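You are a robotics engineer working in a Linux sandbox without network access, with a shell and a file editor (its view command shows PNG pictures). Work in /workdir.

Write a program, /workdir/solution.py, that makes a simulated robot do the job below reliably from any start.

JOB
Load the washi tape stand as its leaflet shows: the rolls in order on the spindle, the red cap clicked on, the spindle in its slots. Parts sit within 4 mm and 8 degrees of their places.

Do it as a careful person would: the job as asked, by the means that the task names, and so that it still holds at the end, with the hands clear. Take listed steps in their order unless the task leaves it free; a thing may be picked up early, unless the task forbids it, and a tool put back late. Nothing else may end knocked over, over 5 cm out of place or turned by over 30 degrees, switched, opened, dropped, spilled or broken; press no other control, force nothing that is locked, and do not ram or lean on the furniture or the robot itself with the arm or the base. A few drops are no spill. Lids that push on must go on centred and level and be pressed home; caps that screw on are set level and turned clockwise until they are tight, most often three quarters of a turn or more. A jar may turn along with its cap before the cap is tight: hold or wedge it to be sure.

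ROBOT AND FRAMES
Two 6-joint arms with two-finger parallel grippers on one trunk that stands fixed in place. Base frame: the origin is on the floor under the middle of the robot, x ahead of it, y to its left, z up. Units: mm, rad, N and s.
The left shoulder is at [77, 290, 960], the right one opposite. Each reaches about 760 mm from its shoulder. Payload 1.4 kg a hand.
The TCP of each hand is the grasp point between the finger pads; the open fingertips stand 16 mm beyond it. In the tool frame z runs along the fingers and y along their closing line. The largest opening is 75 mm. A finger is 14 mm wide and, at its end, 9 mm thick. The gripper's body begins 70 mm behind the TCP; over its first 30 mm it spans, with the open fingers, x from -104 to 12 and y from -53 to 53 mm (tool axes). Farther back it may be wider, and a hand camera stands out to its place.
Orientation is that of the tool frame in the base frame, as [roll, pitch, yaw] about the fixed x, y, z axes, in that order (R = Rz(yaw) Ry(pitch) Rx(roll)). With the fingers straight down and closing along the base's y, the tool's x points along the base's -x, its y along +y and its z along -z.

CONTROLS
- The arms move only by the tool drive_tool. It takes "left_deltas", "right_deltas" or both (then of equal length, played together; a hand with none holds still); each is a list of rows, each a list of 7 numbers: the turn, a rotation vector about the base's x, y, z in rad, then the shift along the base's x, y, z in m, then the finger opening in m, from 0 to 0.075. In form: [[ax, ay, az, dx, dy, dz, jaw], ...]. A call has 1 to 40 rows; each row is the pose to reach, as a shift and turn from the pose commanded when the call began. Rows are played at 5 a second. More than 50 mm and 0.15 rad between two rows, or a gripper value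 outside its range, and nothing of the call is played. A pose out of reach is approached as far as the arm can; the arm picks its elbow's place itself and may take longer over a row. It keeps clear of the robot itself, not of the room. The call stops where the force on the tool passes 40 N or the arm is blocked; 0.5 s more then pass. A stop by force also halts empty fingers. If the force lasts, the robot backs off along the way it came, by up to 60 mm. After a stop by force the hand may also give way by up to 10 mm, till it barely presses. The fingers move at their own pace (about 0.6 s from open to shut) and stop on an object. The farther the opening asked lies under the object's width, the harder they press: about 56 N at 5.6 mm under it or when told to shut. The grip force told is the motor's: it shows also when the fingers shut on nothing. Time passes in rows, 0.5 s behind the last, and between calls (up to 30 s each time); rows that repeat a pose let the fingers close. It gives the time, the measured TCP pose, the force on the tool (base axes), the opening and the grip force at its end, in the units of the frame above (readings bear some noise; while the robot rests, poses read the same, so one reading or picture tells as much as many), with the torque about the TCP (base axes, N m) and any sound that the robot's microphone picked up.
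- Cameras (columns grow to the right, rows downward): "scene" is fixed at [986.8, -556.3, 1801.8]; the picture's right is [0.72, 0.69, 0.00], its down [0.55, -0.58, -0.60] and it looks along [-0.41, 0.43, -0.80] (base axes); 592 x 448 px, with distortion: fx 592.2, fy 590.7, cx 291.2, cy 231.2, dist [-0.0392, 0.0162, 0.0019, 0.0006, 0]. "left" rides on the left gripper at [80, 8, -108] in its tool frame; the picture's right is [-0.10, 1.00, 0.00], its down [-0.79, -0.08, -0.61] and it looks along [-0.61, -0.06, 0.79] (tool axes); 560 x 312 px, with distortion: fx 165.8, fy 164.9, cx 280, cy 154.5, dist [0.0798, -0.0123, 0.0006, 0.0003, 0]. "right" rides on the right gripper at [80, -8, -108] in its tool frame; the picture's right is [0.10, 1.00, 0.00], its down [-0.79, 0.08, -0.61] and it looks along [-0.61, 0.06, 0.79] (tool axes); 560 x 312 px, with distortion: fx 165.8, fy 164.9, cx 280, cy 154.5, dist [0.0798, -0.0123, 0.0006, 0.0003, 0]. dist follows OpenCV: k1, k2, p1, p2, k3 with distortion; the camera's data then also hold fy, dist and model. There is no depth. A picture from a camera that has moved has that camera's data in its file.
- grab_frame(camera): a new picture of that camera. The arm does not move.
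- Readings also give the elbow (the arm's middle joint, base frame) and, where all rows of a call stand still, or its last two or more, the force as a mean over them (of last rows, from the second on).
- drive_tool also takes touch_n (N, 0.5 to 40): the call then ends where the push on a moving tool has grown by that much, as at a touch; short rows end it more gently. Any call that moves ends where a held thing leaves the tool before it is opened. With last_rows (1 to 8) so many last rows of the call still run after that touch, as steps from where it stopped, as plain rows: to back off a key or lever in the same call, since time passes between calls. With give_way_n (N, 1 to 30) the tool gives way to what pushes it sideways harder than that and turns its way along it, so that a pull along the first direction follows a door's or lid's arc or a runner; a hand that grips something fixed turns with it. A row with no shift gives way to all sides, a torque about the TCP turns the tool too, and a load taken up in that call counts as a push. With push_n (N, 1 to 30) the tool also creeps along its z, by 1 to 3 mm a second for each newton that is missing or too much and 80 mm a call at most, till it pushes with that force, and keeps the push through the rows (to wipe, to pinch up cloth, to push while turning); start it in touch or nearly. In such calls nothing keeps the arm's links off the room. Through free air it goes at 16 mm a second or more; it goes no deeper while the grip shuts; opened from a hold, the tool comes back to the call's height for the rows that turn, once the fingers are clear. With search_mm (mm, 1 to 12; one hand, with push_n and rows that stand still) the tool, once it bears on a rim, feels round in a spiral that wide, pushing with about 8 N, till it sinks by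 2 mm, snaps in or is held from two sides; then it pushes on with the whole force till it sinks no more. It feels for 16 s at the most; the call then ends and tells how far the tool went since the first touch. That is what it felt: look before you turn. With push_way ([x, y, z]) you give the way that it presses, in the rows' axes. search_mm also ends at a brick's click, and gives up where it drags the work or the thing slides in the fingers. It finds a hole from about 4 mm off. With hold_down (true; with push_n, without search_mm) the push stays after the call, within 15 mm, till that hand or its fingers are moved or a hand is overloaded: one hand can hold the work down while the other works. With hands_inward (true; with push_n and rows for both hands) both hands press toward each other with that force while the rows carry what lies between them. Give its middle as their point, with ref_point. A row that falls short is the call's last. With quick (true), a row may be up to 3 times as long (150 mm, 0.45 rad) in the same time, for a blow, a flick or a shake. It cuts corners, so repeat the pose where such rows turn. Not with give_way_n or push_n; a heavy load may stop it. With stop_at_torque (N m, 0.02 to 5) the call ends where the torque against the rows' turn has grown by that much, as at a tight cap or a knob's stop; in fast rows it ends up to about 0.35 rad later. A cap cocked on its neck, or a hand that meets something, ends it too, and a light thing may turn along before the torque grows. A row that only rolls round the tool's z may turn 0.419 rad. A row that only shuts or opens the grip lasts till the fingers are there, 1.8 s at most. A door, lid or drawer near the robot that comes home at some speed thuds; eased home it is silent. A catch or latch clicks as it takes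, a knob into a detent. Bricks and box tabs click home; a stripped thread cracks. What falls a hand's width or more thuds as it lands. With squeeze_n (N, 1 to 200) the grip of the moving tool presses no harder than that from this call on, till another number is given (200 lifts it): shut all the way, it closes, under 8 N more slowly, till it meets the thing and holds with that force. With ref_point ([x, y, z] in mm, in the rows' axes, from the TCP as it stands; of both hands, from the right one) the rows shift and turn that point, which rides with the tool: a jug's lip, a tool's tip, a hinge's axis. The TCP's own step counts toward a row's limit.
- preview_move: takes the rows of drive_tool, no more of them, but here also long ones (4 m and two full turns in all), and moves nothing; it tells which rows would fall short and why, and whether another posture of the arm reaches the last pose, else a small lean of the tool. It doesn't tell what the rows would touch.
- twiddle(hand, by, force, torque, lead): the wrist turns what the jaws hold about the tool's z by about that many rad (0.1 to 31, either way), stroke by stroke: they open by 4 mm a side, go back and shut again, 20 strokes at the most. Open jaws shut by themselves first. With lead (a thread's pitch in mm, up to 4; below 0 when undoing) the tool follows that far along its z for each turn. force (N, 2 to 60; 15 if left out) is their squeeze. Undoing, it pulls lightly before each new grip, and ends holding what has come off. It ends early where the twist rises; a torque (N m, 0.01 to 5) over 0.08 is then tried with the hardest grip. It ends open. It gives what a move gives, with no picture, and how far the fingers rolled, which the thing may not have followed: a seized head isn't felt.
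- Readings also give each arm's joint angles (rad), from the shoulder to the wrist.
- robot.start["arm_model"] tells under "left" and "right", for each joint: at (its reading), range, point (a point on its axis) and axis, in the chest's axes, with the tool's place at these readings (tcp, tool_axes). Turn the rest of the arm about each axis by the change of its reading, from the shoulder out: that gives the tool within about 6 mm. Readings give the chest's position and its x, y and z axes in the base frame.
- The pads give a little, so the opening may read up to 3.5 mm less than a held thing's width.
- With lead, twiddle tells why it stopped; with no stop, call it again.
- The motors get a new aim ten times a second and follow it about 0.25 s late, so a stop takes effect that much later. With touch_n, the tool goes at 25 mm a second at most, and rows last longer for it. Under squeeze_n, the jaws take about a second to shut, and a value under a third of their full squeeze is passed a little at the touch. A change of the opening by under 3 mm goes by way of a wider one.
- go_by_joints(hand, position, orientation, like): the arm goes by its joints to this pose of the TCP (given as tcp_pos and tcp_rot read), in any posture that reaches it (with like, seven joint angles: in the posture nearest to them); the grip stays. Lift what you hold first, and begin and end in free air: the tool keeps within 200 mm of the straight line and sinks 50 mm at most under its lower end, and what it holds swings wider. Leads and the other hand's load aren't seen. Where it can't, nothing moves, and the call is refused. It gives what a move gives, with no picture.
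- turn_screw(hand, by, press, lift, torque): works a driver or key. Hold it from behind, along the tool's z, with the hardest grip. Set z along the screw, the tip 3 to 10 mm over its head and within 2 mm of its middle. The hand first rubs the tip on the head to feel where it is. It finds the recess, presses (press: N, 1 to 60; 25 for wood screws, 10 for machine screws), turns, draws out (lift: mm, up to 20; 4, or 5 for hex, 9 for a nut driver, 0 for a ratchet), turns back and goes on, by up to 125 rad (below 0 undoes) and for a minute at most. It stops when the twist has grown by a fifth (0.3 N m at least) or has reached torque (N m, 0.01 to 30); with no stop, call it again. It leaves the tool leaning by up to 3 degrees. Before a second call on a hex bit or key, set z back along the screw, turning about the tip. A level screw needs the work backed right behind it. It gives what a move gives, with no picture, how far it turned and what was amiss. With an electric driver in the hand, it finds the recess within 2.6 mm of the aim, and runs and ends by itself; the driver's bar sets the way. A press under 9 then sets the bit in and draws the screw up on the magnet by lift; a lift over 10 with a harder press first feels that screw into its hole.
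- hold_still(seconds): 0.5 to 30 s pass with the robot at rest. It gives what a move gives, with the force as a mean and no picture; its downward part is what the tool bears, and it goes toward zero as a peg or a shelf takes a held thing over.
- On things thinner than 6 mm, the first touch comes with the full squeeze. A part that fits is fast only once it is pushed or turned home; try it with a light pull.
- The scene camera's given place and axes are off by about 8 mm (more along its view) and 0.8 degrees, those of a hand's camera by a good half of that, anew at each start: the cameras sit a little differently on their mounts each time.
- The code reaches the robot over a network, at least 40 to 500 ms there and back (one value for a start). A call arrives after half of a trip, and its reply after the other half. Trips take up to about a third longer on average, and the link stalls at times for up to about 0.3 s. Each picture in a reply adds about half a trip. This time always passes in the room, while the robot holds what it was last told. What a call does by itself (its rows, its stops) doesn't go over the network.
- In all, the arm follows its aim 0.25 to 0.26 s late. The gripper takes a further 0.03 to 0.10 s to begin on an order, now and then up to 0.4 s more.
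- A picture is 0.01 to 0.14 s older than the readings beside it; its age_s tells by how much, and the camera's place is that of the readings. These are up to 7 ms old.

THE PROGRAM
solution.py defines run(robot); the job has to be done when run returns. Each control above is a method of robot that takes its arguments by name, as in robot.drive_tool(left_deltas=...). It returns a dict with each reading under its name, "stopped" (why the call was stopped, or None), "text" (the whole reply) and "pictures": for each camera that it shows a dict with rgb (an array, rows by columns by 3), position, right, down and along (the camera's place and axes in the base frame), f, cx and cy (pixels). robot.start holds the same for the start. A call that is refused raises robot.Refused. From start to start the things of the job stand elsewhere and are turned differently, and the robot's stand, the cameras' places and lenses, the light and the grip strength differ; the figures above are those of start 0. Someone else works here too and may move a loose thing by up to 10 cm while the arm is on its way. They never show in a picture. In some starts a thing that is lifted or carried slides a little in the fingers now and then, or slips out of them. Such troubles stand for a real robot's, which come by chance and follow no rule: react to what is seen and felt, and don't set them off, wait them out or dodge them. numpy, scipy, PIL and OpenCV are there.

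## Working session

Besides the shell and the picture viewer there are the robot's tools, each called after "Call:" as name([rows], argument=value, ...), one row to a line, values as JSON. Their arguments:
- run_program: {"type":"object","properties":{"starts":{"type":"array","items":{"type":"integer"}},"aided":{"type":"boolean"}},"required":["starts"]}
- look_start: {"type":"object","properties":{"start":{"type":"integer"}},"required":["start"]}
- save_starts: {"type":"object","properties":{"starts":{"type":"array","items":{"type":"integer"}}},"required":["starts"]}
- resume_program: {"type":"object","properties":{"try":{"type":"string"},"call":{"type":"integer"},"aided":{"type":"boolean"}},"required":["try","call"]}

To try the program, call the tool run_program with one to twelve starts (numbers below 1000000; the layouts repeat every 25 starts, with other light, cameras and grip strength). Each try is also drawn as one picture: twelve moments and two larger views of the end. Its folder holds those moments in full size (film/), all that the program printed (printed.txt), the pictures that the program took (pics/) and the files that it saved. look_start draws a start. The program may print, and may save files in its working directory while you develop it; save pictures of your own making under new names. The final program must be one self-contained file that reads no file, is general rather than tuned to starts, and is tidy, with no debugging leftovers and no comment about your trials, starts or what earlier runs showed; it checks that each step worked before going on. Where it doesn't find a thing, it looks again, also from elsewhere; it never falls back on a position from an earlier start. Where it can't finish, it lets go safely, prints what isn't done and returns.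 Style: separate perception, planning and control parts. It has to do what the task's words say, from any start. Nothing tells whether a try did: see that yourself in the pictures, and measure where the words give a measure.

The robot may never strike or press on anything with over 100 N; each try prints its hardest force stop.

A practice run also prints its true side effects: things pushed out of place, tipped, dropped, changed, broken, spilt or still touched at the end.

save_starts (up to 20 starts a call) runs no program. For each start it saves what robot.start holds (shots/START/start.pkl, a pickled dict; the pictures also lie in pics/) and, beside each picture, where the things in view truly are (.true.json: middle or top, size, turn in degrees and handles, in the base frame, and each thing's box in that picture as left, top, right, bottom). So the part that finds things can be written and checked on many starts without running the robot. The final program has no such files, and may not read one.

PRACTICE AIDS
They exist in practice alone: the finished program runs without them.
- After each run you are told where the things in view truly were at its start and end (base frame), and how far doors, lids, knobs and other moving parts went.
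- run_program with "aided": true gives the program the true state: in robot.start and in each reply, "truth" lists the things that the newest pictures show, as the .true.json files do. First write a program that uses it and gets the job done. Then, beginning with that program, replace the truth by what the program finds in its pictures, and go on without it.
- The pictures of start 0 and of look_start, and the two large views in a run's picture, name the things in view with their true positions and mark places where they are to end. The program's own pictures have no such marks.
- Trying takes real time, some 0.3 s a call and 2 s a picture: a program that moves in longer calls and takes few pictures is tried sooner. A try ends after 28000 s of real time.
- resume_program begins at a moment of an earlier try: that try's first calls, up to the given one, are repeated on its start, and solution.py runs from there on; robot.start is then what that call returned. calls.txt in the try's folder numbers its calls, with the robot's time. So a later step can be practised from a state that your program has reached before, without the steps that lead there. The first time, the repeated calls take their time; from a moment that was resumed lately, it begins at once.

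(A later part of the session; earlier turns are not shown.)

```bash
cd /workdir && cat src/30_tracker.py
```

```text
# ======================================================================================
# Perception: where everything is
# ======================================================================================

def spread(shift, tilt, spin=None):
    """A twist's covariance from the standard deviations of its shift and of its turn (degrees)."""
    turning = np.array([tilt, tilt, tilt if spin is None else spin]) * DEG
    return np.diag(np.r_[np.broadcast_to(shift, 3), turning] ** 2)


def spread_on_table(pose, shift, yaw):
    """The covariance of a thing that rests on the table at about this pose."""
    to_own_axes = adjoint(rigid(rotation=pose[:3, :3].T))
    return to_own_axes @ spread((shift, shift, 0.3), 0.3, yaw) @ to_own_axes.T


def settled(name, pose, rest):
    """The pose in this way of resting on the table that lies nearest to a measured one."""
    heading = (pose[:3, :3] @ rest[:3, :3].T)[:2, 0]
    result = on_table(0, 0, np.arctan2(heading[1], heading[0])) @ rest
    gap = carry(pose, SHAPES[name].middle) - carry(result, SHAPES[name].middle)
    return shifted(result, gap * (1, 1, 0))


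class Tracker:
    """A Kalman filter over a tree of frames: the tools, the cameras and the parts.

    The state of a tool is the error of its arm's joint readings. That of any other
    frame is its pose in the frame that it rides on."""

    JOINT_ERROR = np.array([0.02, 0.03, 0.03, 0.04, 0.04, 0.04])
    JOINT_DRIFT = np.array([0.003, 0.004, 0.004, 0.006, 0.006, 0.006])

    def __init__(self, start, chains):
        self.chains = chains
        frames = [*HANDS, *(hand + " camera" for hand in HANDS), "scene camera", *SHAPES]
        self.slots = {name: slice(6 * i, 6 * i + 6) for i, name in enumerate(frames)}
        self.covariance = np.zeros((6 * len(frames), 6 * len(frames)))
        self.parent = {name: None for name in SHAPES}
        self.local = {name: np.eye(4) for name in SHAPES}
        self.lost = set(SHAPES)
        self.joints, self.errors, self.openings, self.given_mounts = {}, {}, {}, {}
        for hand in HANDS:
            tool = pose_from_reading(start, hand)
            self.joints[hand] = chains[hand].solve(tool, chains[hand].rest)[0]
            self.errors[hand] = np.zeros(6)
            self.openings[hand] = start[hand + "_gripper_width"]
            self.loosen(hand, np.diag(self.JOINT_ERROR ** 2))
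            self.given_mounts[hand] = inverse(tool) @ Picture(start["pictures"][hand]).given_pose
            self.put(hand + " camera", hand, self.given_mounts[hand], spread(5, 0.5))
        self.put("scene camera", None, Picture(start["pictures"]["scene"]).given_pose,
                 spread((12, 12, 20), 1.2))

    def snapshot(self):
        return copy.deepcopy((self.covariance, self.parent, self.local, self.lost, self.errors))

    def restore(self, snapshot):
        self.covariance, self.parent, self.local, self.lost, self.errors = snapshot

    # ---- the tree of frames

    def put(self, name, parent, local, covariance):
        """Start a frame anew."""
        slot = self.slots[name]
        self.parent[name], self.local[name] = parent, local
        self.lost.discard(name)
        self.covariance[slot, :] = self.covariance[:, slot] = 0
        self.covariance[slot, slot] = covariance

    def loosen(self, name, covariance):
        self.covariance[self.slots[name], self.slots[name]] += covariance

    def detach(self, name, covariance):
        """Leave a part where it is now, riding on nothing."""
        self.put(name, None, self.pose(name), covariance)

    def lose(self, name):
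        """Note that a part is gone from its place, with whatever rides on it."""
        self.detach(name, spread(0, 0))
        self.lost.add(name)

    def parts(self):
        """The parts whose places are known."""
        return [name for name in SHAPES if not self.lost & {name, self.parent[name]}]

    def group(self, name):
        """A part and the parts that ride on it."""
        return [name] + [part for part in STACK if self.parent[part] == name]

    def holder(self, name):
        """The hand that a part rides on, if any."""
        while name is not None and name not in HANDS:
            name = self.parent[name]
        return name

    def load(self, hand):
        """The part that a hand holds, if any."""
        return next((name for name in SHAPES if self.parent[name] == hand), None)

    def is_upright(self, name):
        return angle_between(self.pose(name)[:3, 2], UP) < 12 * DEG

    def true_joints(self, hand):
        return self.joints[hand] + self.errors[hand]

    def _locate(self, name):
        """A frame's pose in the base frame, and how its twist follows from the state."""
        slope = np.zeros((6, len(self.covariance)))
        if name is None:
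            return np.eye(4), slope
        if name in HANDS:
            pose, jacobian = self.chains[name].tool_and_jacobian(self.true_joints(name))
            slope[:, self.slots[name]] = adjoint(rigid(rotation=pose[:3, :3].T)) @ jacobian
            return pose, slope
        pose, slope = self._locate(self.parent[name])
        slope = adjoint(inverse(self.local[name])) @ slope
        slope[:, self.slots[name]] += np.eye(6)
        return pose @ self.local[name], slope

    def _relate(self, name, frame):
        (pose, slope), (origin, origin_slope) = self._locate(name), self._locate(frame)
        relative = inverse(origin) @ pose
        return relative, slope - adjoint(inverse(relative)) @ origin_slope

    def pose(self, name, frame=None):
        return self._relate(name, frame)[0]

    def doubt(self, name, frame=None):
        """The covariance of a frame's pose as seen from another."""
        slope = self._relate(name, frame)[1]
        return slope @ self.covariance @ slope.T

    # ---- readings

    def arm_moved(self, hand, tool, opening):
        joints = self.chains[hand].solve(tool, self.joints[hand])[0]
        way = np.abs(joints - self.joints[hand]).max()
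        self.loosen(hand, np.diag(self.JOINT_DRIFT ** 2) * min(1.5, way / 0.5))
        self.joints[hand], self.openings[hand] = joints, opening

    def measure(self, name, frame, pose, information, gradient=np.zeros(6)):
        """Take in a measurement of one frame's pose in another."""
        total = np.zeros(len(self.covariance))
        for _ in range(3):
            expected, slope = self._relate(name, frame)
            miss = twist_between(expected, pose) + slope @ total
            across = self.covariance @ slope.T
            gain = across @ np.linalg.inv(np.eye(6) + information @ slope @ across)
            step = gain @ (gradient + information @ miss) - total
            total += step
            for hand in HANDS:
                self.errors[hand] = self.errors[hand] + step[self.slots[hand]]
            for other in self.local:
                self.local[other] = nudge(self.local[other], step[self.slots[other]])
        self.covariance -= gain @ information @ across.T
        self.covariance = (self.covariance + self.covariance.T) / 2

    # ---- pictures

    def robot_solids(self, camera):
        """The arms as (shape, frame) pairs, without the housing of the camera that looks."""
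        solids = []
        for hand in HANDS:
            points = self.chains[hand].layout(self.true_joints(hand))[1]
            solids += [(finger_shape(side, self.openings[hand]), hand) for side in (-1, 1)]
            solids += [(solid_shape(finger_bulk(side, self.openings[hand])[-1]), hand)
                       for side in (-1, 1)]
            solids += [(solid_shape(PALM), hand), (solid_shape(WRIST), hand)]
            if camera != hand + " camera":
                solids += [(solid_shape(CAMERA_ROD), hand),
                           (solid_shape(CAMERA_HOUSING), hand + " camera")]
                solids += [(solid_shape(limb(points[i], points[i + 1], LINK_RADIUS)), None)
                           for i in range(4)]
        return solids

    def calibrate_mount(self, hand, picture):
        """Find how a hand's camera truly sits, from the fingers in its picture."""
        camera = hand + " camera"
        fingers = [finger_shape(side, self.openings[hand]) for side in (-1, 1)]
        shape = Shape(fingers[0].pieces + fingers[1].pieces)
        shape.lines = fingers[0].lines + fingers[1].lines
        match = Match(picture, shape, Black(), self.pose(hand, camera), self.doubt(hand, camera), [])
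        match.slide_by_edges()
        match.refine()
        self.measure(hand, camera, match.pose, match.information, match.gradient)
        return match


class View:
    """One picture, tied to the tracker's frames."""

    def __init__(self, tracker, source, data):
        self.tracker, self.source, self.camera = tracker, source, source + " camera"
        self.picture = Picture(data)
        self.robot = tracker.robot_solids(self.camera)
        self.matches, self.seen = {}, set()

    def solids(self, leave_out=()):
        to_camera = inverse(self.tracker.pose(self.camera))
        parts = [(SHAPES[name], name) for name in self.tracker.parts() if name not in leave_out]
        frames = {frame for _, frame in self.robot + parts}
        poses = {frame: to_camera @ self.tracker.pose(frame) for frame in frames}
        return [(shape, poses[frame]) for shape, frame in self.robot + parts]

    def match(self, name):
        pose, doubt = self.tracker.pose(name, self.camera), self.tracker.doubt(name, self.camera)
        return Match(self.picture, SHAPES[name], COLOURS[name], pose, doubt, self.solids([name]))

    def follow(self, names):
        """Update the parts that show where they are expected, the clearest first."""
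        self.seen.difference_update(names)
        self.matches.update({name: self.match(name).fit() for name in names})
        changed = False
        for name in sorted(names, key=lambda n: -self.matches[n].quality * self.matches[n].in_view):
            match = self.matches[name]
            if changed and not (match.good() and self._agrees(name, match)):
                match = self.matches[name] = self.match(name).fit()
            if match.good() and self._agrees(name, match):
                self.tracker.measure(name, self.camera, match.pose, match.information,
                                     match.gradient)
                self.seen.add(name)
                changed = True

    def _agrees(self, name, match):
        miss = twist_between(self.tracker.pose(name, self.camera), match.pose)
        miss += np.linalg.solve(match.information + np.linalg.inv(spread(10, 5)), match.gradient)
        doubt = self.tracker.doubt(name, self.camera)
        return miss @ np.linalg.solve(np.eye(6) + match.information @ doubt,
                                      match.information @ miss) < 30

    def missed(self, names):
        """Those of these parts that should show clearly but don't."""
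        return [name for name in names if name not in self.seen and name in self.matches
                and self.matches[name].conspicuous()]

    def follow_all(self):
        """Follow every part; allow for a part that slid in the fingers and an arm that strayed."""
        tracker, hand = self.tracker, self.source
        load = tracker.load(hand)
        if load:
            tracker.loosen(load, spread(1, 1))
        self.follow(tracker.parts())
        if load and not self.seen.intersection(tracker.group(load)):
            self._retry(load, spread(8, 12), tracker.group(load))
        still = [name for name in tracker.parts() if tracker.holder(name) is None]
        if hand in HANDS and len(self.missed(still)) > len(self.seen.intersection(still)):
            self._retry(hand, np.diag(tracker.JOINT_ERROR ** 2) / 2, still, at_least=2)

    def _retry(self, frame, slack, names, at_least=1):
        """Follow some parts again with more doubt about a frame; keep that if it helps."""
        before, seen, matches = self.tracker.snapshot(), set(self.seen), dict(self.matches)
        self.tracker.loosen(frame, slack)
        self.follow(names)
        if len(self.seen) < len(seen) + at_least:
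            self.tracker.restore(before)
            self.seen, self.matches = seen, matches

    def patches(self, name):
        """Rays to the patches of a part's colour that have about its size if on the table."""
        shape, camera = SHAPES[name], self.tracker.pose(self.camera)
        mask = (COLOURS[name].likeness(self.picture, WHOLE) > 0.45).astype(np.uint8)
        mask = cv2.morphologyEx(mask, cv2.MORPH_CLOSE, np.ones((3, 3), np.uint8))
        _, _, sizes, middles = cv2.connectedComponentsWithStats(mask)
        for area, middle in zip(sizes[1:, cv2.CC_STAT_AREA], middles[1:].round().astype(int)):
            sight = self.picture.rays[middle[1], middle[0]]
            ray = camera[:3, :3] @ sight
            if ray[2] > -0.15 or area < 12:
                continue
            reach = (TABLE_Z + min(shape.middle[2], 35) - camera[2, 3]) / ray[2]
            place = camera[:3, 3] + reach * ray
            share = area / (np.pi * (shape.radius * self.picture.focal[0] / (reach * sight[2])) ** 2)
            if reach > 0 and 0.04 < share < 2.5 and 150 < place[0] < 900 and abs(place[1]) < 600:
                yield ray

    def search(self, name, tumbled):
        """The best sighting of a part with its riders, as a quality and a pose."""
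        tracker, camera = self.tracker, self.tracker.pose(self.camera)
        members = {member: tracker.pose(member, name) for member in tracker.group(name)}
        lead = "teal" if "teal" in members else name
        shape, solids, sightings = SHAPES[lead], self.solids(members), [(0.0, None)]
        slack = spread(8, 8) if tumbled else spread(3, 1.5)

        def trial(member, pose, doubt):
            others = [(SHAPES[m], pose @ local) for m, local in members.items() if m != member]
            return Match(self.picture, SHAPES[member], COLOURS[member], pose @ members[member],
                         doubt, solids + others)

        for ray, (rest, headings) in itertools.product(self.patches(lead),
                                                       RESTS[name][:None if tumbled else 1]):
            trials = []
            for heading in headings:
                pose = on_table(0, 0, heading * DEG) @ rest
                middle = carry(pose @ members[lead], shape.middle) - camera[:3, 3]
                pose = shifted(pose, ray * middle[2] / ray[2] - middle)
                doubt = spread_on_table(pose @ members[lead], 0.2 * shape.radius, 10) + slack
                trials.append(trial(lead, inverse(camera) @ pose, doubt))
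            trials = [match for match in trials if match.in_view > 0.3 / len(members)]
            scores = [match.slide() for match in trials]
            for index in np.argsort(scores)[::-1][:1 + len(members)]:
                match = trials[index]
                if scores[index] > 0.2 and match.refine().good():
                    pose = match.pose @ inverse(members[lead])
                    fits = [match] + [trial(m, pose, slack).fit() for m in members if m != lead]
                    quality = np.average([fit.quality for fit in fits],
                                         weights=[fit.pixels for fit in fits])
                    quality *= min(1, 0.4 + match.in_view) if len(members) == 1 else 1.3
                    pose = camera @ pose
                    sightings.append((quality, pose if tumbled else settled(name, pose, rest)))
        return max(sightings, key=lambda sighting: sighting[0])


class Ground:
    """A map of the table that tells where things other than the kit stand, and how high they may be."""

    CELL, TALLEST = 10.0, 280.0
    ORIGIN = np.array([260.0, -700.0])
    SIZE = (80, 140)

    def __init__(self):
        cells = np.moveaxis(np.indices(self.SIZE), 0, -1) * self.CELL + self.ORIGIN
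        self.points = np.dstack([cells, np.full(self.SIZE, TABLE_Z)])
        self.bare = np.zeros(self.SIZE, int)
        self.taken = np.zeros(self.SIZE, int)
        self.heights = np.zeros(self.SIZE)

    def add(self, view):
        """Mark the cells where a view shows bare table, and those where it shows something else."""
        picture, tracker = view.picture, view.tracker
        seen = carry(inverse(tracker.pose(view.camera)), self.points)
        pixels = picture.project(seen)
        known = np.isfinite(picture.cover(view.solids(), (slice(0, picture.height),
                                                          slice(0, picture.width))))
        known = cv2.dilate(known.astype(np.uint8), np.ones((7, 7), np.uint8))
        clear = picture.contains(pixels, 2) & (seen[..., 2] > 0) & (sample(known, pixels) == 0)
        places = np.array([tracker.pose(name)[:3, 3] for name in tracker.parts()]).reshape(-1, 3)
        nearest = np.linalg.norm(self.points[:, :, None] - places, axis=-1).min(axis=-1, initial=1e3)
        if (clear & (nearest < 70)).sum() < 30:
            return
        light = cv2.GaussianBlur(np.log(picture.rgb.mean(axis=2) + 5), (0, 0), 0.8)
        rough = cv2.morphologyEx(light, cv2.MORPH_GRADIENT, np.ones((3, 3), np.uint8))
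        light -= np.percentile(sample(light, pixels)[clear & (nearest < 70)], 70)
        other = (light > 0.22) | (light < -0.8) | (rough > 0.15)
        other = cv2.morphologyEx(other.astype(np.uint8), cv2.MORPH_CLOSE, np.ones((9, 9), np.uint8))
        other = sample(other, pixels) > 0
        self.bare += clear & ~other
        self.taken += clear & other
        unseen = (self.bare == 0) & (self.points[..., 0] > 450) & (nearest > 90)
        blocked = ((self.taken >= np.maximum(self.bare, 1)) | unseen).astype(np.uint8)
        for operation in (cv2.MORPH_OPEN, cv2.MORPH_CLOSE):
            blocked = cv2.morphologyEx(blocked, operation, np.ones((3, 3), np.uint8))
        inside = self.CELL * cv2.distanceTransform(blocked, cv2.DIST_L2, 5)
        heights = blocked * np.minimum(15 + 2.2 * inside, self.TALLEST)
        self.heights = cv2.dilate(heights.astype(np.float32), np.ones((3, 3), np.uint8))

    def intrusion(self, points):
        """How deep each point may lie in a foreign thing."""
        cells = ((points[..., :2] - self.ORIGIN) / self.CELL).round().astype(int)
        mapped = np.all((cells >= 0) & (cells < self.SIZE), axis=-1)
        cells = np.clip(cells, 0, np.array(self.SIZE) - 1)
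        heights = self.heights[cells[..., 0], cells[..., 1]] * mapped
        return np.maximum(0, TABLE_Z + heights - points[..., 2]) * (heights > 0)


class Senses:
    """Takes pictures and keeps the tracker and the map up to date."""

    def __init__(self, robot, chains):
        self.robot, self.tracker, self.ground = robot, Tracker(robot.start, chains), Ground()
        self.fallen, self.displaced = set(), set()
        pictures = robot.start["pictures"]
        for hand in HANDS:
            self.tracker.calibrate_mount(hand, Picture(pictures[hand]))
        self.survey([View(self.tracker, source, pictures[source]) for source in ("scene", *HANDS)])

    def views(self, *sources):
        return [View(self.tracker, source, self.robot.grab_frame(camera=source)["pictures"][source])
                for source in sources]

    def look(self, *sources):
        """The parts that new pictures show in their places. Those seen elsewhere are displaced."""
        views = self.views(*sources)
        seen, gone = self._follow(views)
        self.displaced = {name for name in gone if self._find(name, views, tumbled=False)}
        return seen

    def survey(self, views=None):
        """Look with all cameras, search for whatever is gone from its place, and map the table."""
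        views = views or self.views("scene", *HANDS)
        for name in self._follow(views)[1]:
            self.tracker.lose(name)
        for name in SHAPES:
            if name in self.tracker.lost and name not in self.fallen:
                self._find(name, views, tumbled=False)
        for name in SHAPES:
            if name in self.tracker.lost and not self._find_on_spindle(name, views):
                self._find(name, views, tumbled=True)
        self.fallen &= self.tracker.lost
        for view in views:
            self.ground.add(view)

    def _follow(self, views):
        """The parts that the views show in their places, and the loose ones that are gone."""
        tracker = self.tracker
        for view in views:
            view.follow_all()
        seen = set().union(*(view.seen for view in views))
        loose = [name for name in tracker.parts() if tracker.parent[name] is None]
        return seen, [name for name in loose if not seen.intersection(tracker.group(name))
                      and any(view.missed(tracker.group(name)) for view in views)]

    def _find(self, name, views, tumbled):
        """Search the views for a part on the table. Tells whether it was found."""
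        for view in views:
            quality, pose = view.search(name, tumbled)
            if quality > 0.65:
                doubt = spread_on_table(pose, 30, 10) + tumbled * spread(10, 10)
                self.tracker.put(name, None, pose, doubt)
                if tumbled:
                    self.unsettle_rolls(name)
                for other in [view] + [v for v in views if v is not view]:
                    other.follow(self.tracker.group(name))
                return True
        return False

    def _find_on_spindle(self, name, views):
        """Search for a part that may have fallen onto the spindle, at its seat or above it."""
        tracker = self.tracker
        if "spindle" in tracker.lost or name not in STACK[len(tracker.group("spindle")) - 1:][:1]:
            return False
        for height in np.arange(seat_height(name), PEG_TOP + 6, 12):
            before = tracker.snapshot()
            tracker.put(name, "spindle", rigid(height * UP), spread(4, 8))
            for view in views:
                view.follow([name])
            if sum(view.matches[name].quality for view in views if name in view.seen) > 0.9:
                if name == "cap" or tracker.pose(name, "spindle")[2, 3] > seat_height(name) + 5:
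                    tracker.detach(name, spread(3, 3))
                return True
            tracker.restore(before)
        return False

    def unsettle_rolls(self, name):
        """Allow for the play that the rolls have on a spindle which doesn't stand upright."""
        for roll in set(self.tracker.group(name)[1:]).intersection(LEAFLET_ORDER):
            self.tracker.loosen(roll, spread((2.5, 2.5, 1.2), 2))
```

```bash
cd /workdir && cat src/40_planning.py src/50_control.py
```

```text
# ======================================================================================
# Planning
# ======================================================================================

DOWN = np.diag([-1.0, 1.0, -1.0])
PAD = np.array([1.0, 0.0, 10.0])
SPINS = rigid(rotation=turns(UP, np.arange(0, 360, 10) * DEG))
HOVER = 40.0


class Grip:
    """A way to hold a round part across its axis.

    tilt leans the fingers off that axis, with the camera toward the part's foot. The pads
    hold it at this height, where it is this wide."""

    def __init__(self, tilt, height, width, cost=0.0):
        rotation = turn(-tilt * DEG * Y) @ DOWN
        self.tool = rigid(height * UP - rotation @ PAD, rotation)
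        self.tilt, self.width, self.cost = tilt, width, cost
        self.opening = min(FULL_OPENING, width + 24)


def low_grip(tilt, floor, width):
    """The grip whose fingertips end at this height on the part."""
    sine, cosine = np.sin(tilt * DEG), np.cos(tilt * DEG)
    height = floor + (16 - PAD[2]) * cosine + 7 * abs(sine) - PAD[0] * sine
    return Grip(tilt, height, width, ((tilt - 15) / 30) ** 2)


def grips_for(name, loaded=False):
    """The grips worth trying on a part, or on the spindle with everything on it."""
    if loaded:
        bands = [("teal", 0.5, 0.3), ("teal", 0.72, 0.0), ("blue", 0.45, 1.0)]
        return [Grip(tilt, seat_height(roll) + share * ROLL_HEIGHT[roll], 2 * ROLL_RADIUS[roll], cost)
                for roll, share, cost in bands
                for tilt in (-90, -60, -52, -46, -40, -35, 20, 35, 50, 56, 62, 90)]
    if name == "spindle":
        return [Grip(tilt, height, 2 * JOURNAL_RADIUS) for height in (55, 78)
                for tilt in (-55, -45, -35, 10, 25, 40, 50, 60)]
    floor, width = (CAP_FLANGE + 2.5, 2 * JOURNAL_RADIUS) if name == "cap" else (
        max(3.0, ROLL_HEIGHT[name] - 17), 2 * ROLL_RADIUS[name])
    return [low_grip(tilt, floor, width) for tilt in (5, 12, 20, 28, 35, 41, 46, 50, 53)]


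def shortfall(gap, least, ample):
    """A cost that is zero for an ample gap, grows as it narrows, and is infinite below the least."""
    return np.where(gap < least, np.inf, 3 * np.clip((ample - gap) / (ample - least), 0, 1) ** 2)


class Choice:
    """A hand, a grip and the tool's poses for moving a part, and what that costs."""

    def __init__(self, cost=np.inf, hand=None, grip=None, pick=None):
        self.cost, self.hand, self.grip, self.pick = cost, hand, grip, pick


class Planner:
    """Chooses postures and ways that the arms can reach without touching what they shouldn't."""

    def __init__(self, tracker, ground):
        self.tracker, self.ground, self.chains = tracker, ground, tracker.chains
        self.failures = {hand: [] for hand in HANDS}
        self.finger_skins = {side: np.vstack([Convex(c).skin(8) for c in finger_bulk(side, 0)[:2]])
                             for side in (-1, 1)}
        self.carriage_skins = {side: Convex(finger_bulk(side, 0)[2]).skin(11) for side in (-1, 1)}
        self.body_skins = {}
        for hand in HANDS:
            housing = carry(tracker.given_mounts[hand], CAMERA_HOUSING)
            self.body_skins[hand] = np.vstack([Convex(PALM).skin(10), Convex(WRIST).skin(20),
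                                               Convex(CAMERA_ROD).skin(14), Convex(housing).skin(12)])
        self.part_skins = {name: np.vstack([solid.skin(10) for solid, _ in shape.pieces])
                           for name, shape in SHAPES.items()}

    # ---- clearances

    def obstacles(self, leave_out=()):
        """The parts that no hand holds, as (shape, pose) pairs."""
        return [(SHAPES[name], self.tracker.pose(name)) for name in self.tracker.parts()
                if name not in leave_out and self.tracker.holder(name) is None]

    @staticmethod
    def gaps(points, obstacles):
        """For each set of points in a stack, its least distance from the obstacles, up to 60."""
        gaps = np.full(points.shape[:-1], 60.0)
        for shape, pose in obstacles:
            near = np.sum((points - carry(pose, shape.middle)) ** 2, axis=-1) < (shape.radius + 30) ** 2
            if near.any():
                gaps[near] = np.minimum(gaps[near], shape.distance(carry(inverse(pose), points[near])))
        return gaps.min(axis=-1)

    def skeleton(self, hand, joints):
        """Points along the middle of the arm, from the elbow to the fingertips and the camera."""
        tool, points, _ = self.chains[hand].layout(joints)
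        ends = carry(tool, [(-44, 0, -167), (-44, 0, -70), (0, 0, 0), (80, 0, -108)])
        links = [points[..., i, :] * share + points[..., i + 1, :] * (1 - share)
                 for i in (1, 2) for share in (0, 0.25, 0.5, 0.75)]
        return np.concatenate([np.stack(links, axis=-2), ends], axis=-2)

    def clearances(self, hand, joints, opening, finger_obstacles, body_obstacles):
        """For a stack of postures: the gap round the fingers, that round the rest of the hand,
        and how deep the arm may be in foreign things."""
        tools = self.chains[hand].tool(joints)
        fingers, carriages = (np.vstack([skins[side] + side * opening / 2 * Y for side in (-1, 1)])
                              for skins in (self.finger_skins, self.carriage_skins))
        fingers = carry(tools, fingers)
        body = carry(tools, np.vstack([self.body_skins[hand], carriages]))
        finger_gap = np.minimum(self.gaps(fingers, finger_obstacles),
                                fingers[..., 2].min(axis=-1) - TABLE_Z + 4)
        body_gap = np.minimum(self.gaps(body, body_obstacles), body[..., 2].min(axis=-1) - TABLE_Z)
        skeleton = self.skeleton(hand, joints)
        hull = np.concatenate([fingers[:, ::5], body[:, ::3], skeleton[:, :9] - LINK_RADIUS * UP], axis=1)
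        return finger_gap, body_gap, self.ground.intrusion(hull).max(axis=-1)

    def room_from_robot(self, hand, joints):
        """How far the hand stays outside the zones that the robot guards round its trunk, its
        own shoulder and the other arm when that is parked."""
        skeleton = self.skeleton(hand, joints - self.tracker.errors[hand])
        camera, shoulder = skeleton[:, -1], self.chains[hand].points[1]
        trunk = np.maximum(skeleton[:, 8:, 0] - 195, skeleton[:, 8:, 2] - shoulder[2] + 40).min(axis=1)
        own = np.maximum(np.linalg.norm((camera - self.chains[hand].base)[:, :2], axis=1) - 115,
                         camera[:, 2] - shoulder[2] - 70)
        other = other_hand(hand)
        parked = self.skeleton(other, self.chains[other].solve(self.parking(other))[0])
        apart = np.linalg.norm(skeleton[:, :, None] - parked, axis=-1).min(axis=(1, 2)) - 150
        return np.minimum.reduce([trunk, own, apart / 3])

    # ---- postures

    def reach(self, hand, tools, seed=None):
        """The postures for a stack of tool poses, and a cost for how awkward they are."""
        chain = self.chains[hand]
        joints, reached = chain.solve(tools, seed, margin=0.02)
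        read = joints - self.tracker.errors[hand]
        room = np.minimum(read - chain.low, chain.high - read)
        cost = (shortfall(room, 0.06, np.array([0.3, 0.3, 0.45, 0.25, 0.3, 0.25])).sum(axis=-1) / 2
                + 0.25 * ((joints[..., 4] - np.pi / 2) ** 2 + joints[..., 5] ** 2))
        return joints, np.where(reached, cost, np.inf)

    def rate(self, hand, tools, opening, finger_obstacles, body_obstacles, rise=HOVER):
        """What it costs to bring the tool down onto each of these poses from so far above."""
        shape, tools = tools.shape[:-2], tools.reshape(-1, 4, 4)
        costs = np.full(len(tools), np.inf)
        lowest = carry(tools, np.vstack([PALM, [(80, 0, -108)]]))[..., 2].min(axis=-1)
        wrists = carry(tools, (-44, 0, -167)) - self.chains[hand].points[1]
        index = np.flatnonzero((lowest > TABLE_Z) & (np.linalg.norm(wrists, axis=-1) < 640))
        if len(index):
            joints, cost = self.reach(hand, tools[index])
            cost = (cost + self.reach(hand, shifted(tools[index], rise * UP), joints)[1]) / 2
            index, joints, cost = (a[np.isfinite(cost)] for a in (index, joints, cost))
        if len(index):
            fingers, body, intrusion = self.clearances(hand, joints, opening,
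                                                       finger_obstacles, body_obstacles)
            costs[index] = (cost + shortfall(fingers, 0.5, 8) + shortfall(body, 4, 18)
                            + shortfall(self.room_from_robot(hand, joints), 0, 25)
                            + 1.5 * (intrusion > 0) + intrusion / 8)
        for failed in self.failures[hand]:
            near = np.linalg.norm(carry(tools, PALM[[0, -1]]) - carry(failed, PALM[[0, -1]]), axis=-1)
            costs += 2.5 * np.clip(1.5 - near.max(axis=-1) / 50, 0, 1)
        return costs.reshape(shape)

    def rate_at(self, hand, name, poses, grips, rise=HOVER, opening=None):
        """The tool poses [part pose, grip, spin] that hold a part at these poses, and their costs."""
        riders = self.tracker.riders(name)
        tools = (np.array(poses)[:, None, None] @ SPINS[None, None]
                 @ np.array([grip.tool for grip in grips])[None, :, None])
        others = self.obstacles(riders)
        costs = []
        for pose, pose_tools in zip(poses, tools):
            own = [(SHAPES[rider], pose @ self.tracker.pose(rider, name)) for rider in riders]
            costs.append(self.rate(hand, pose_tools, opening or max(grip.opening for grip in grips),
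                                   others, others + own, rise))
        return tools, np.array(costs)

    def transfer(self, name, grips, goals, rise=HOVER, start=None, hands=HANDS):
        """The best way for one hand to take a part from where it is to one of the goal poses."""
        best = Choice()
        for hand in hands:
            tools, picks = self.rate_at(hand, name, [self.tracker.pose(name) if start is None else start],
                                        grips)
            usable = np.flatnonzero(np.isfinite(picks[0].min(axis=1)))
            if not len(usable):
                continue
            release = max(grip.width for grip in grips) + 12
            places = self.rate_at(hand, name, goals, [grips[i] for i in usable], rise, release)[1]
            for index, place in zip(usable, places.min(axis=(0, 2))):
                cost = grips[index].cost + picks[0, index].min() + place
                if cost < best.cost:
                    best = Choice(cost, hand, grips[index], tools[0, index, picks[0, index].argmin()])
        return best

    def placing(self, hand, name, goals, rise):
        """The best tool pose and goal for setting down a part that the hand holds."""
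        grip = Grip(0, 0, self.tracker.openings[hand])
        grip.tool = self.tracker.pose(hand, name)
        costs = 0
        for opening in (grip.width, grip.width + 12):
            tools, cost = self.rate_at(hand, name, goals, [grip], rise, opening)
            costs = costs + cost / 2
        index = np.unravel_index(costs.argmin(), costs.shape)
        return costs[index], tools[index], goals[index[0]]

    def parking(self, hand):
        """A tool pose high up near the arm's shoulder, with the camera toward the work."""
        base = self.chains[hand].base
        inward = -np.sign(base[1]) * 35 * DEG
        return rigid((base[0] + 180, 1.05 * base[1], TABLE_Z + 285),
                     turn(inward * UP) @ turn(-8 * DEG * Y) @ DOWN)

    # ---- ways

    def way(self, hand, goal, opening):
        """Postures that lead from where the arm is to a tool pose, over what stands between."""
        chain, start = self.chains[hand], self.tracker.true_joints(hand)
        end, reached = chain.solve(goal, margin=0.02)
        if not reached:
            return None
        obstacles, options = self.obstacles(), []
        load = [carry(self.tracker.pose(name, hand), self.part_skins[name])
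                for name in self.tracker.parts() if self.tracker.holder(name) == hand]
        ends = chain.tool(np.array([start, end]))
        for height in (0, 70, 110, 150, 190, 240, 300):
            rises = np.maximum(0, TABLE_Z + height - ends[:, 2, 3])
            over = chain.solve(shifted(ends, rises[:, None] * UP), np.array([start, end]), 0.08)[0]
            corners = [start] + [q for q, rise in zip(over, rises) if rise > 0] + [end]
            path = np.vstack([np.linspace(a, b, 2 + int(np.abs(a - b).max() / 0.04))
                              for a, b in zip(corners, corners[1:])])
            fingers, body, intrusion = self.clearances(hand, path, opening, obstacles, obstacles)
            gaps = np.minimum(fingers, body)
            if load:
                points = carry(chain.tool(path), np.vstack(load))
                gaps = np.minimum.reduce([gaps, self.gaps(points, obstacles),
                                          points[..., 2].min(axis=-1) - TABLE_Z])
                intrusion = np.maximum(intrusion, self.ground.intrusion(points - 15 * UP).max(axis=-1))
            tools = chain.tool(path)[:, :3, 3]
            wanted = np.minimum.reduce([np.full(len(path), 22.0)] + [
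                gaps[i] + 0.4 * np.linalg.norm(tools - tools[i], axis=1) - 2 for i in (0, -1)])
            room = self.room_from_robot(hand, path)
            fault = (np.maximum(0, wanted - gaps).max()
                     + np.maximum(0, min(10, room[0], room[-1]) - room).max() / 2
                     + np.maximum(0, intrusion - max(intrusion[0], intrusion[-1])).max() / 5)
            options.append((fault + height / 200, np.array(corners)))
            if fault == 0:
                break
        return min(options, key=lambda option: option[0])[1]


def slot_poses(stand):
    """The two ways round that the spindle can lie in the stand."""
    lying = rigid((-LOADED_LENGTH / 2, 0, SLOT_CENTRE - SLOT_RADIUS + JOURNAL_RADIUS), turn(np.pi / 2 * Y))
    return [stand @ rigid(rotation=turn(heading * UP)) @ lying for heading in (0, np.pi)]


def aligned(tool, part, goal):
    """The tool's pose after the least move that lays a held part's axis onto the goal's."""
    rotation = swing(part[:3, 2], goal[:3, 2])
    return rigid(goal[:3, 3] + rotation @ (tool[:3, 3] - part[:3, 3]), rotation @ tool[:3, :3])


# ======================================================================================
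# Control
# ======================================================================================

class Setback(Exception):
    """A step did not go as planned."""


class Arm:
    """Moves one arm. Its joints are soft and stick, so each aim leads its goal by the lag
    that friction and load cause, and that lag is learnt as the arm moves."""

    STIFFNESS = np.array([80, 80, 80, 10, 10, 10]) * 1000.0
    FRICTION = np.array([0.007, 0.022, 0.019, 0.019, 0.013, 0.012])
    RUN_UP = np.array([0.016, 0.025, 0.025, 0.025, 0.025, 0.025])

    def __init__(self, robot, hand, tracker):
        self.robot, self.hand, self.tracker, self.chain = robot, hand, tracker, tracker.chains[hand]
        self.command = pose_from_reading(robot.start, hand)
        self.command_known = True
        self.jaw = FULL_OPENING
        self.friction, self.sag = self.FRICTION.copy(), np.zeros(6)
        self.weight = 0.0
        self.reply = robot.start

    @property
    def joints(self):
        return self.tracker.joints[self.hand]

    @property
    def opening(self):
        return self.tracker.openings[self.hand]

    def tool(self):
        return self.tracker.pose(self.hand)

    def _note(self, reply):
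        self.reply = reply
        for hand in HANDS:
            self.tracker.arm_moved(hand, pose_from_reading(reply, hand), reply[hand + "_gripper_width"])

    def _send(self, poses, **options):
        """Play tool poses as rows."""
        for first in range(0, len(poses), 40):
            part = poses[first:first + 40]
            rows = np.column_stack([rotvec_of(part[:, :3, :3] @ self.command[:3, :3].T),
                                    (part[:, :3, 3] - self.command[:3, 3]) / 1000,
                                    np.full(len(part), self.jaw / 1000)])
            reply = self.robot.drive_tool(**{self.hand + "_deltas": rows.tolist()}, **options)
            self._note(reply)
            self.command = part[-1]
            fell_short = [key for key in reply if "out of reach" in key]
            if reply["stopped"] or fell_short:
                self.command, self.command_known = pose_from_reading(reply, self.hand), False
                raise Setback(f"the {self.hand} arm stopped: {reply['stopped'] or fell_short[0]}")

    def _play(self, aims, **options):
        """Play joint aims, split where they lie too far apart for one row."""
        aims = np.clip(aims, self.chain.low + 0.005, self.chain.high - 0.005)
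        poses, last = [], self.command
        for pose in self.chain.tool(aims):
            twist = twist_between(last, pose)
            count = int(max(np.linalg.norm(twist[:3]) / 48, np.linalg.norm(twist[3:]) / 0.145)) + 1
            poses += [nudge(last, twist * (i + 1) / count) for i in range(count)]
            last = pose
        self._send(np.array(poses), **options)

    def _bearing(self, path, push=0.0):
        """The aims that hold these postures against the load's weight and push down so hard."""
        lever = self.chain.tool_and_jacobian(path)[1][..., 2, :]
        return path + self.sag + lever * (self.weight - push) / self.STIFFNESS

    def _follow(self, path):
        """Run through postures (as read) and come to rest on the last."""
        steps = np.diff(np.vstack([self.joints, path]), axis=0)
        way = path[-1] - self.joints
        moving = np.abs(steps).sum(axis=0) > 0.003
        aims = self._bearing(path)
        led = aims + np.sign(steps) * moving * self.friction
        self._play(np.vstack([led, led[-1], aims[-1]]))
        return way

    def _learn(self, goal, directions):
        miss = np.clip(goal - self.joints, -0.02, 0.02)
        self.sag = np.clip(self.sag + 0.35 * miss * np.abs(directions), -0.04, 0.04)
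        self.friction = np.clip(self.friction + 0.3 * miss * directions,
                                0.3 * self.FRICTION, 2.5 * self.FRICTION)

    def _posture_for(self, tool):
        joints, reached = self.chain.solve(tool, self.tracker.true_joints(self.hand))
        if not np.all(reached):
            raise Setback(f"the {self.hand} arm can't reach there")
        return joints - self.tracker.errors[self.hand]

    def travel(self, corners):
        """Go through free air by way of these true postures, easing in and out of each leg."""
        path = []
        corners = corners - self.tracker.errors[self.hand]
        for a, b in zip(corners, corners[1:]):
            twist = twist_between(*self.chain.tool(np.array([a, b])))
            count = 2 + int(max(np.linalg.norm(twist[:3]) / 26, np.abs(b - a).max() / 0.09))
            shares = np.arange(1, count + 1) / count
            path.append(a + np.outer((shares + (1 - np.cos(np.pi * shares)) / 2) / 2, b - a))
        self._follow(np.vstack(path))

    def glide(self, tool, step=6.0):
        """Take the tool straight to a pose, so many mm a row."""
        start = self.tool()
        twist = twist_between(start, tool)
        count = 1 + int(max(np.linalg.norm(twist[:3]), 150 * np.linalg.norm(twist[3:])) / step)
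        self._follow(self._posture_for(np.array([nudge(start, twist * (i + 1) / count)
                                                 for i in range(count)])))

    def settle(self, tool, tolerance=0.8):
        """Come to rest on a pose exactly, with a run-up in the way that the joints will go on down."""
        goal = self._posture_for(tool)
        onward = np.linalg.solve(self.chain.tool_and_jacobian(goal)[1], np.r_[-UP, 0, 0, 0])
        directions = np.where(onward < -1e-4, -1, 1)
        for _ in range(3):
            leads = [-self.friction - self.RUN_UP] * 2 + [
                self.friction - share * self.RUN_UP for share in (1, 0.5, 0, 0)] + [0]
            self._play(np.array([self._bearing(goal) + directions * lead for lead in leads]))
            self._learn(goal, directions)
            if np.linalg.norm(self.tool()[:3, 3] - tool[:3, 3]) < tolerance:
                break

    def press(self, tool, force):
        """Push straight down with this force where the tool is to be at this pose."""
        goal = self._posture_for(tool)
        self._play(np.array([self._bearing(goal, share * force) for share in (0.7, 0.8, 0.9, 1, 1)]))

    def anchor(self):
        """After a stop the commanded pose is uncertain: give it anew, in free air."""
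        if not self.command_known:
            pose = self.chain.tool(self.joints)
            try:
                self._note(self.robot.go_by_joints(
                    hand=self.hand, position=pose[:3, 3].tolist(),
                    orientation=Rotation.from_matrix(pose[:3, :3]).as_euler("xyz").tolist()))
            except self.robot.Refused:
                return
            self.command, self.command_known = pose, True

    def set_jaw(self, opening):
        self.jaw = float(np.clip(opening, 0, FULL_OPENING))
        self._send(np.array([self.command] * 2))
```

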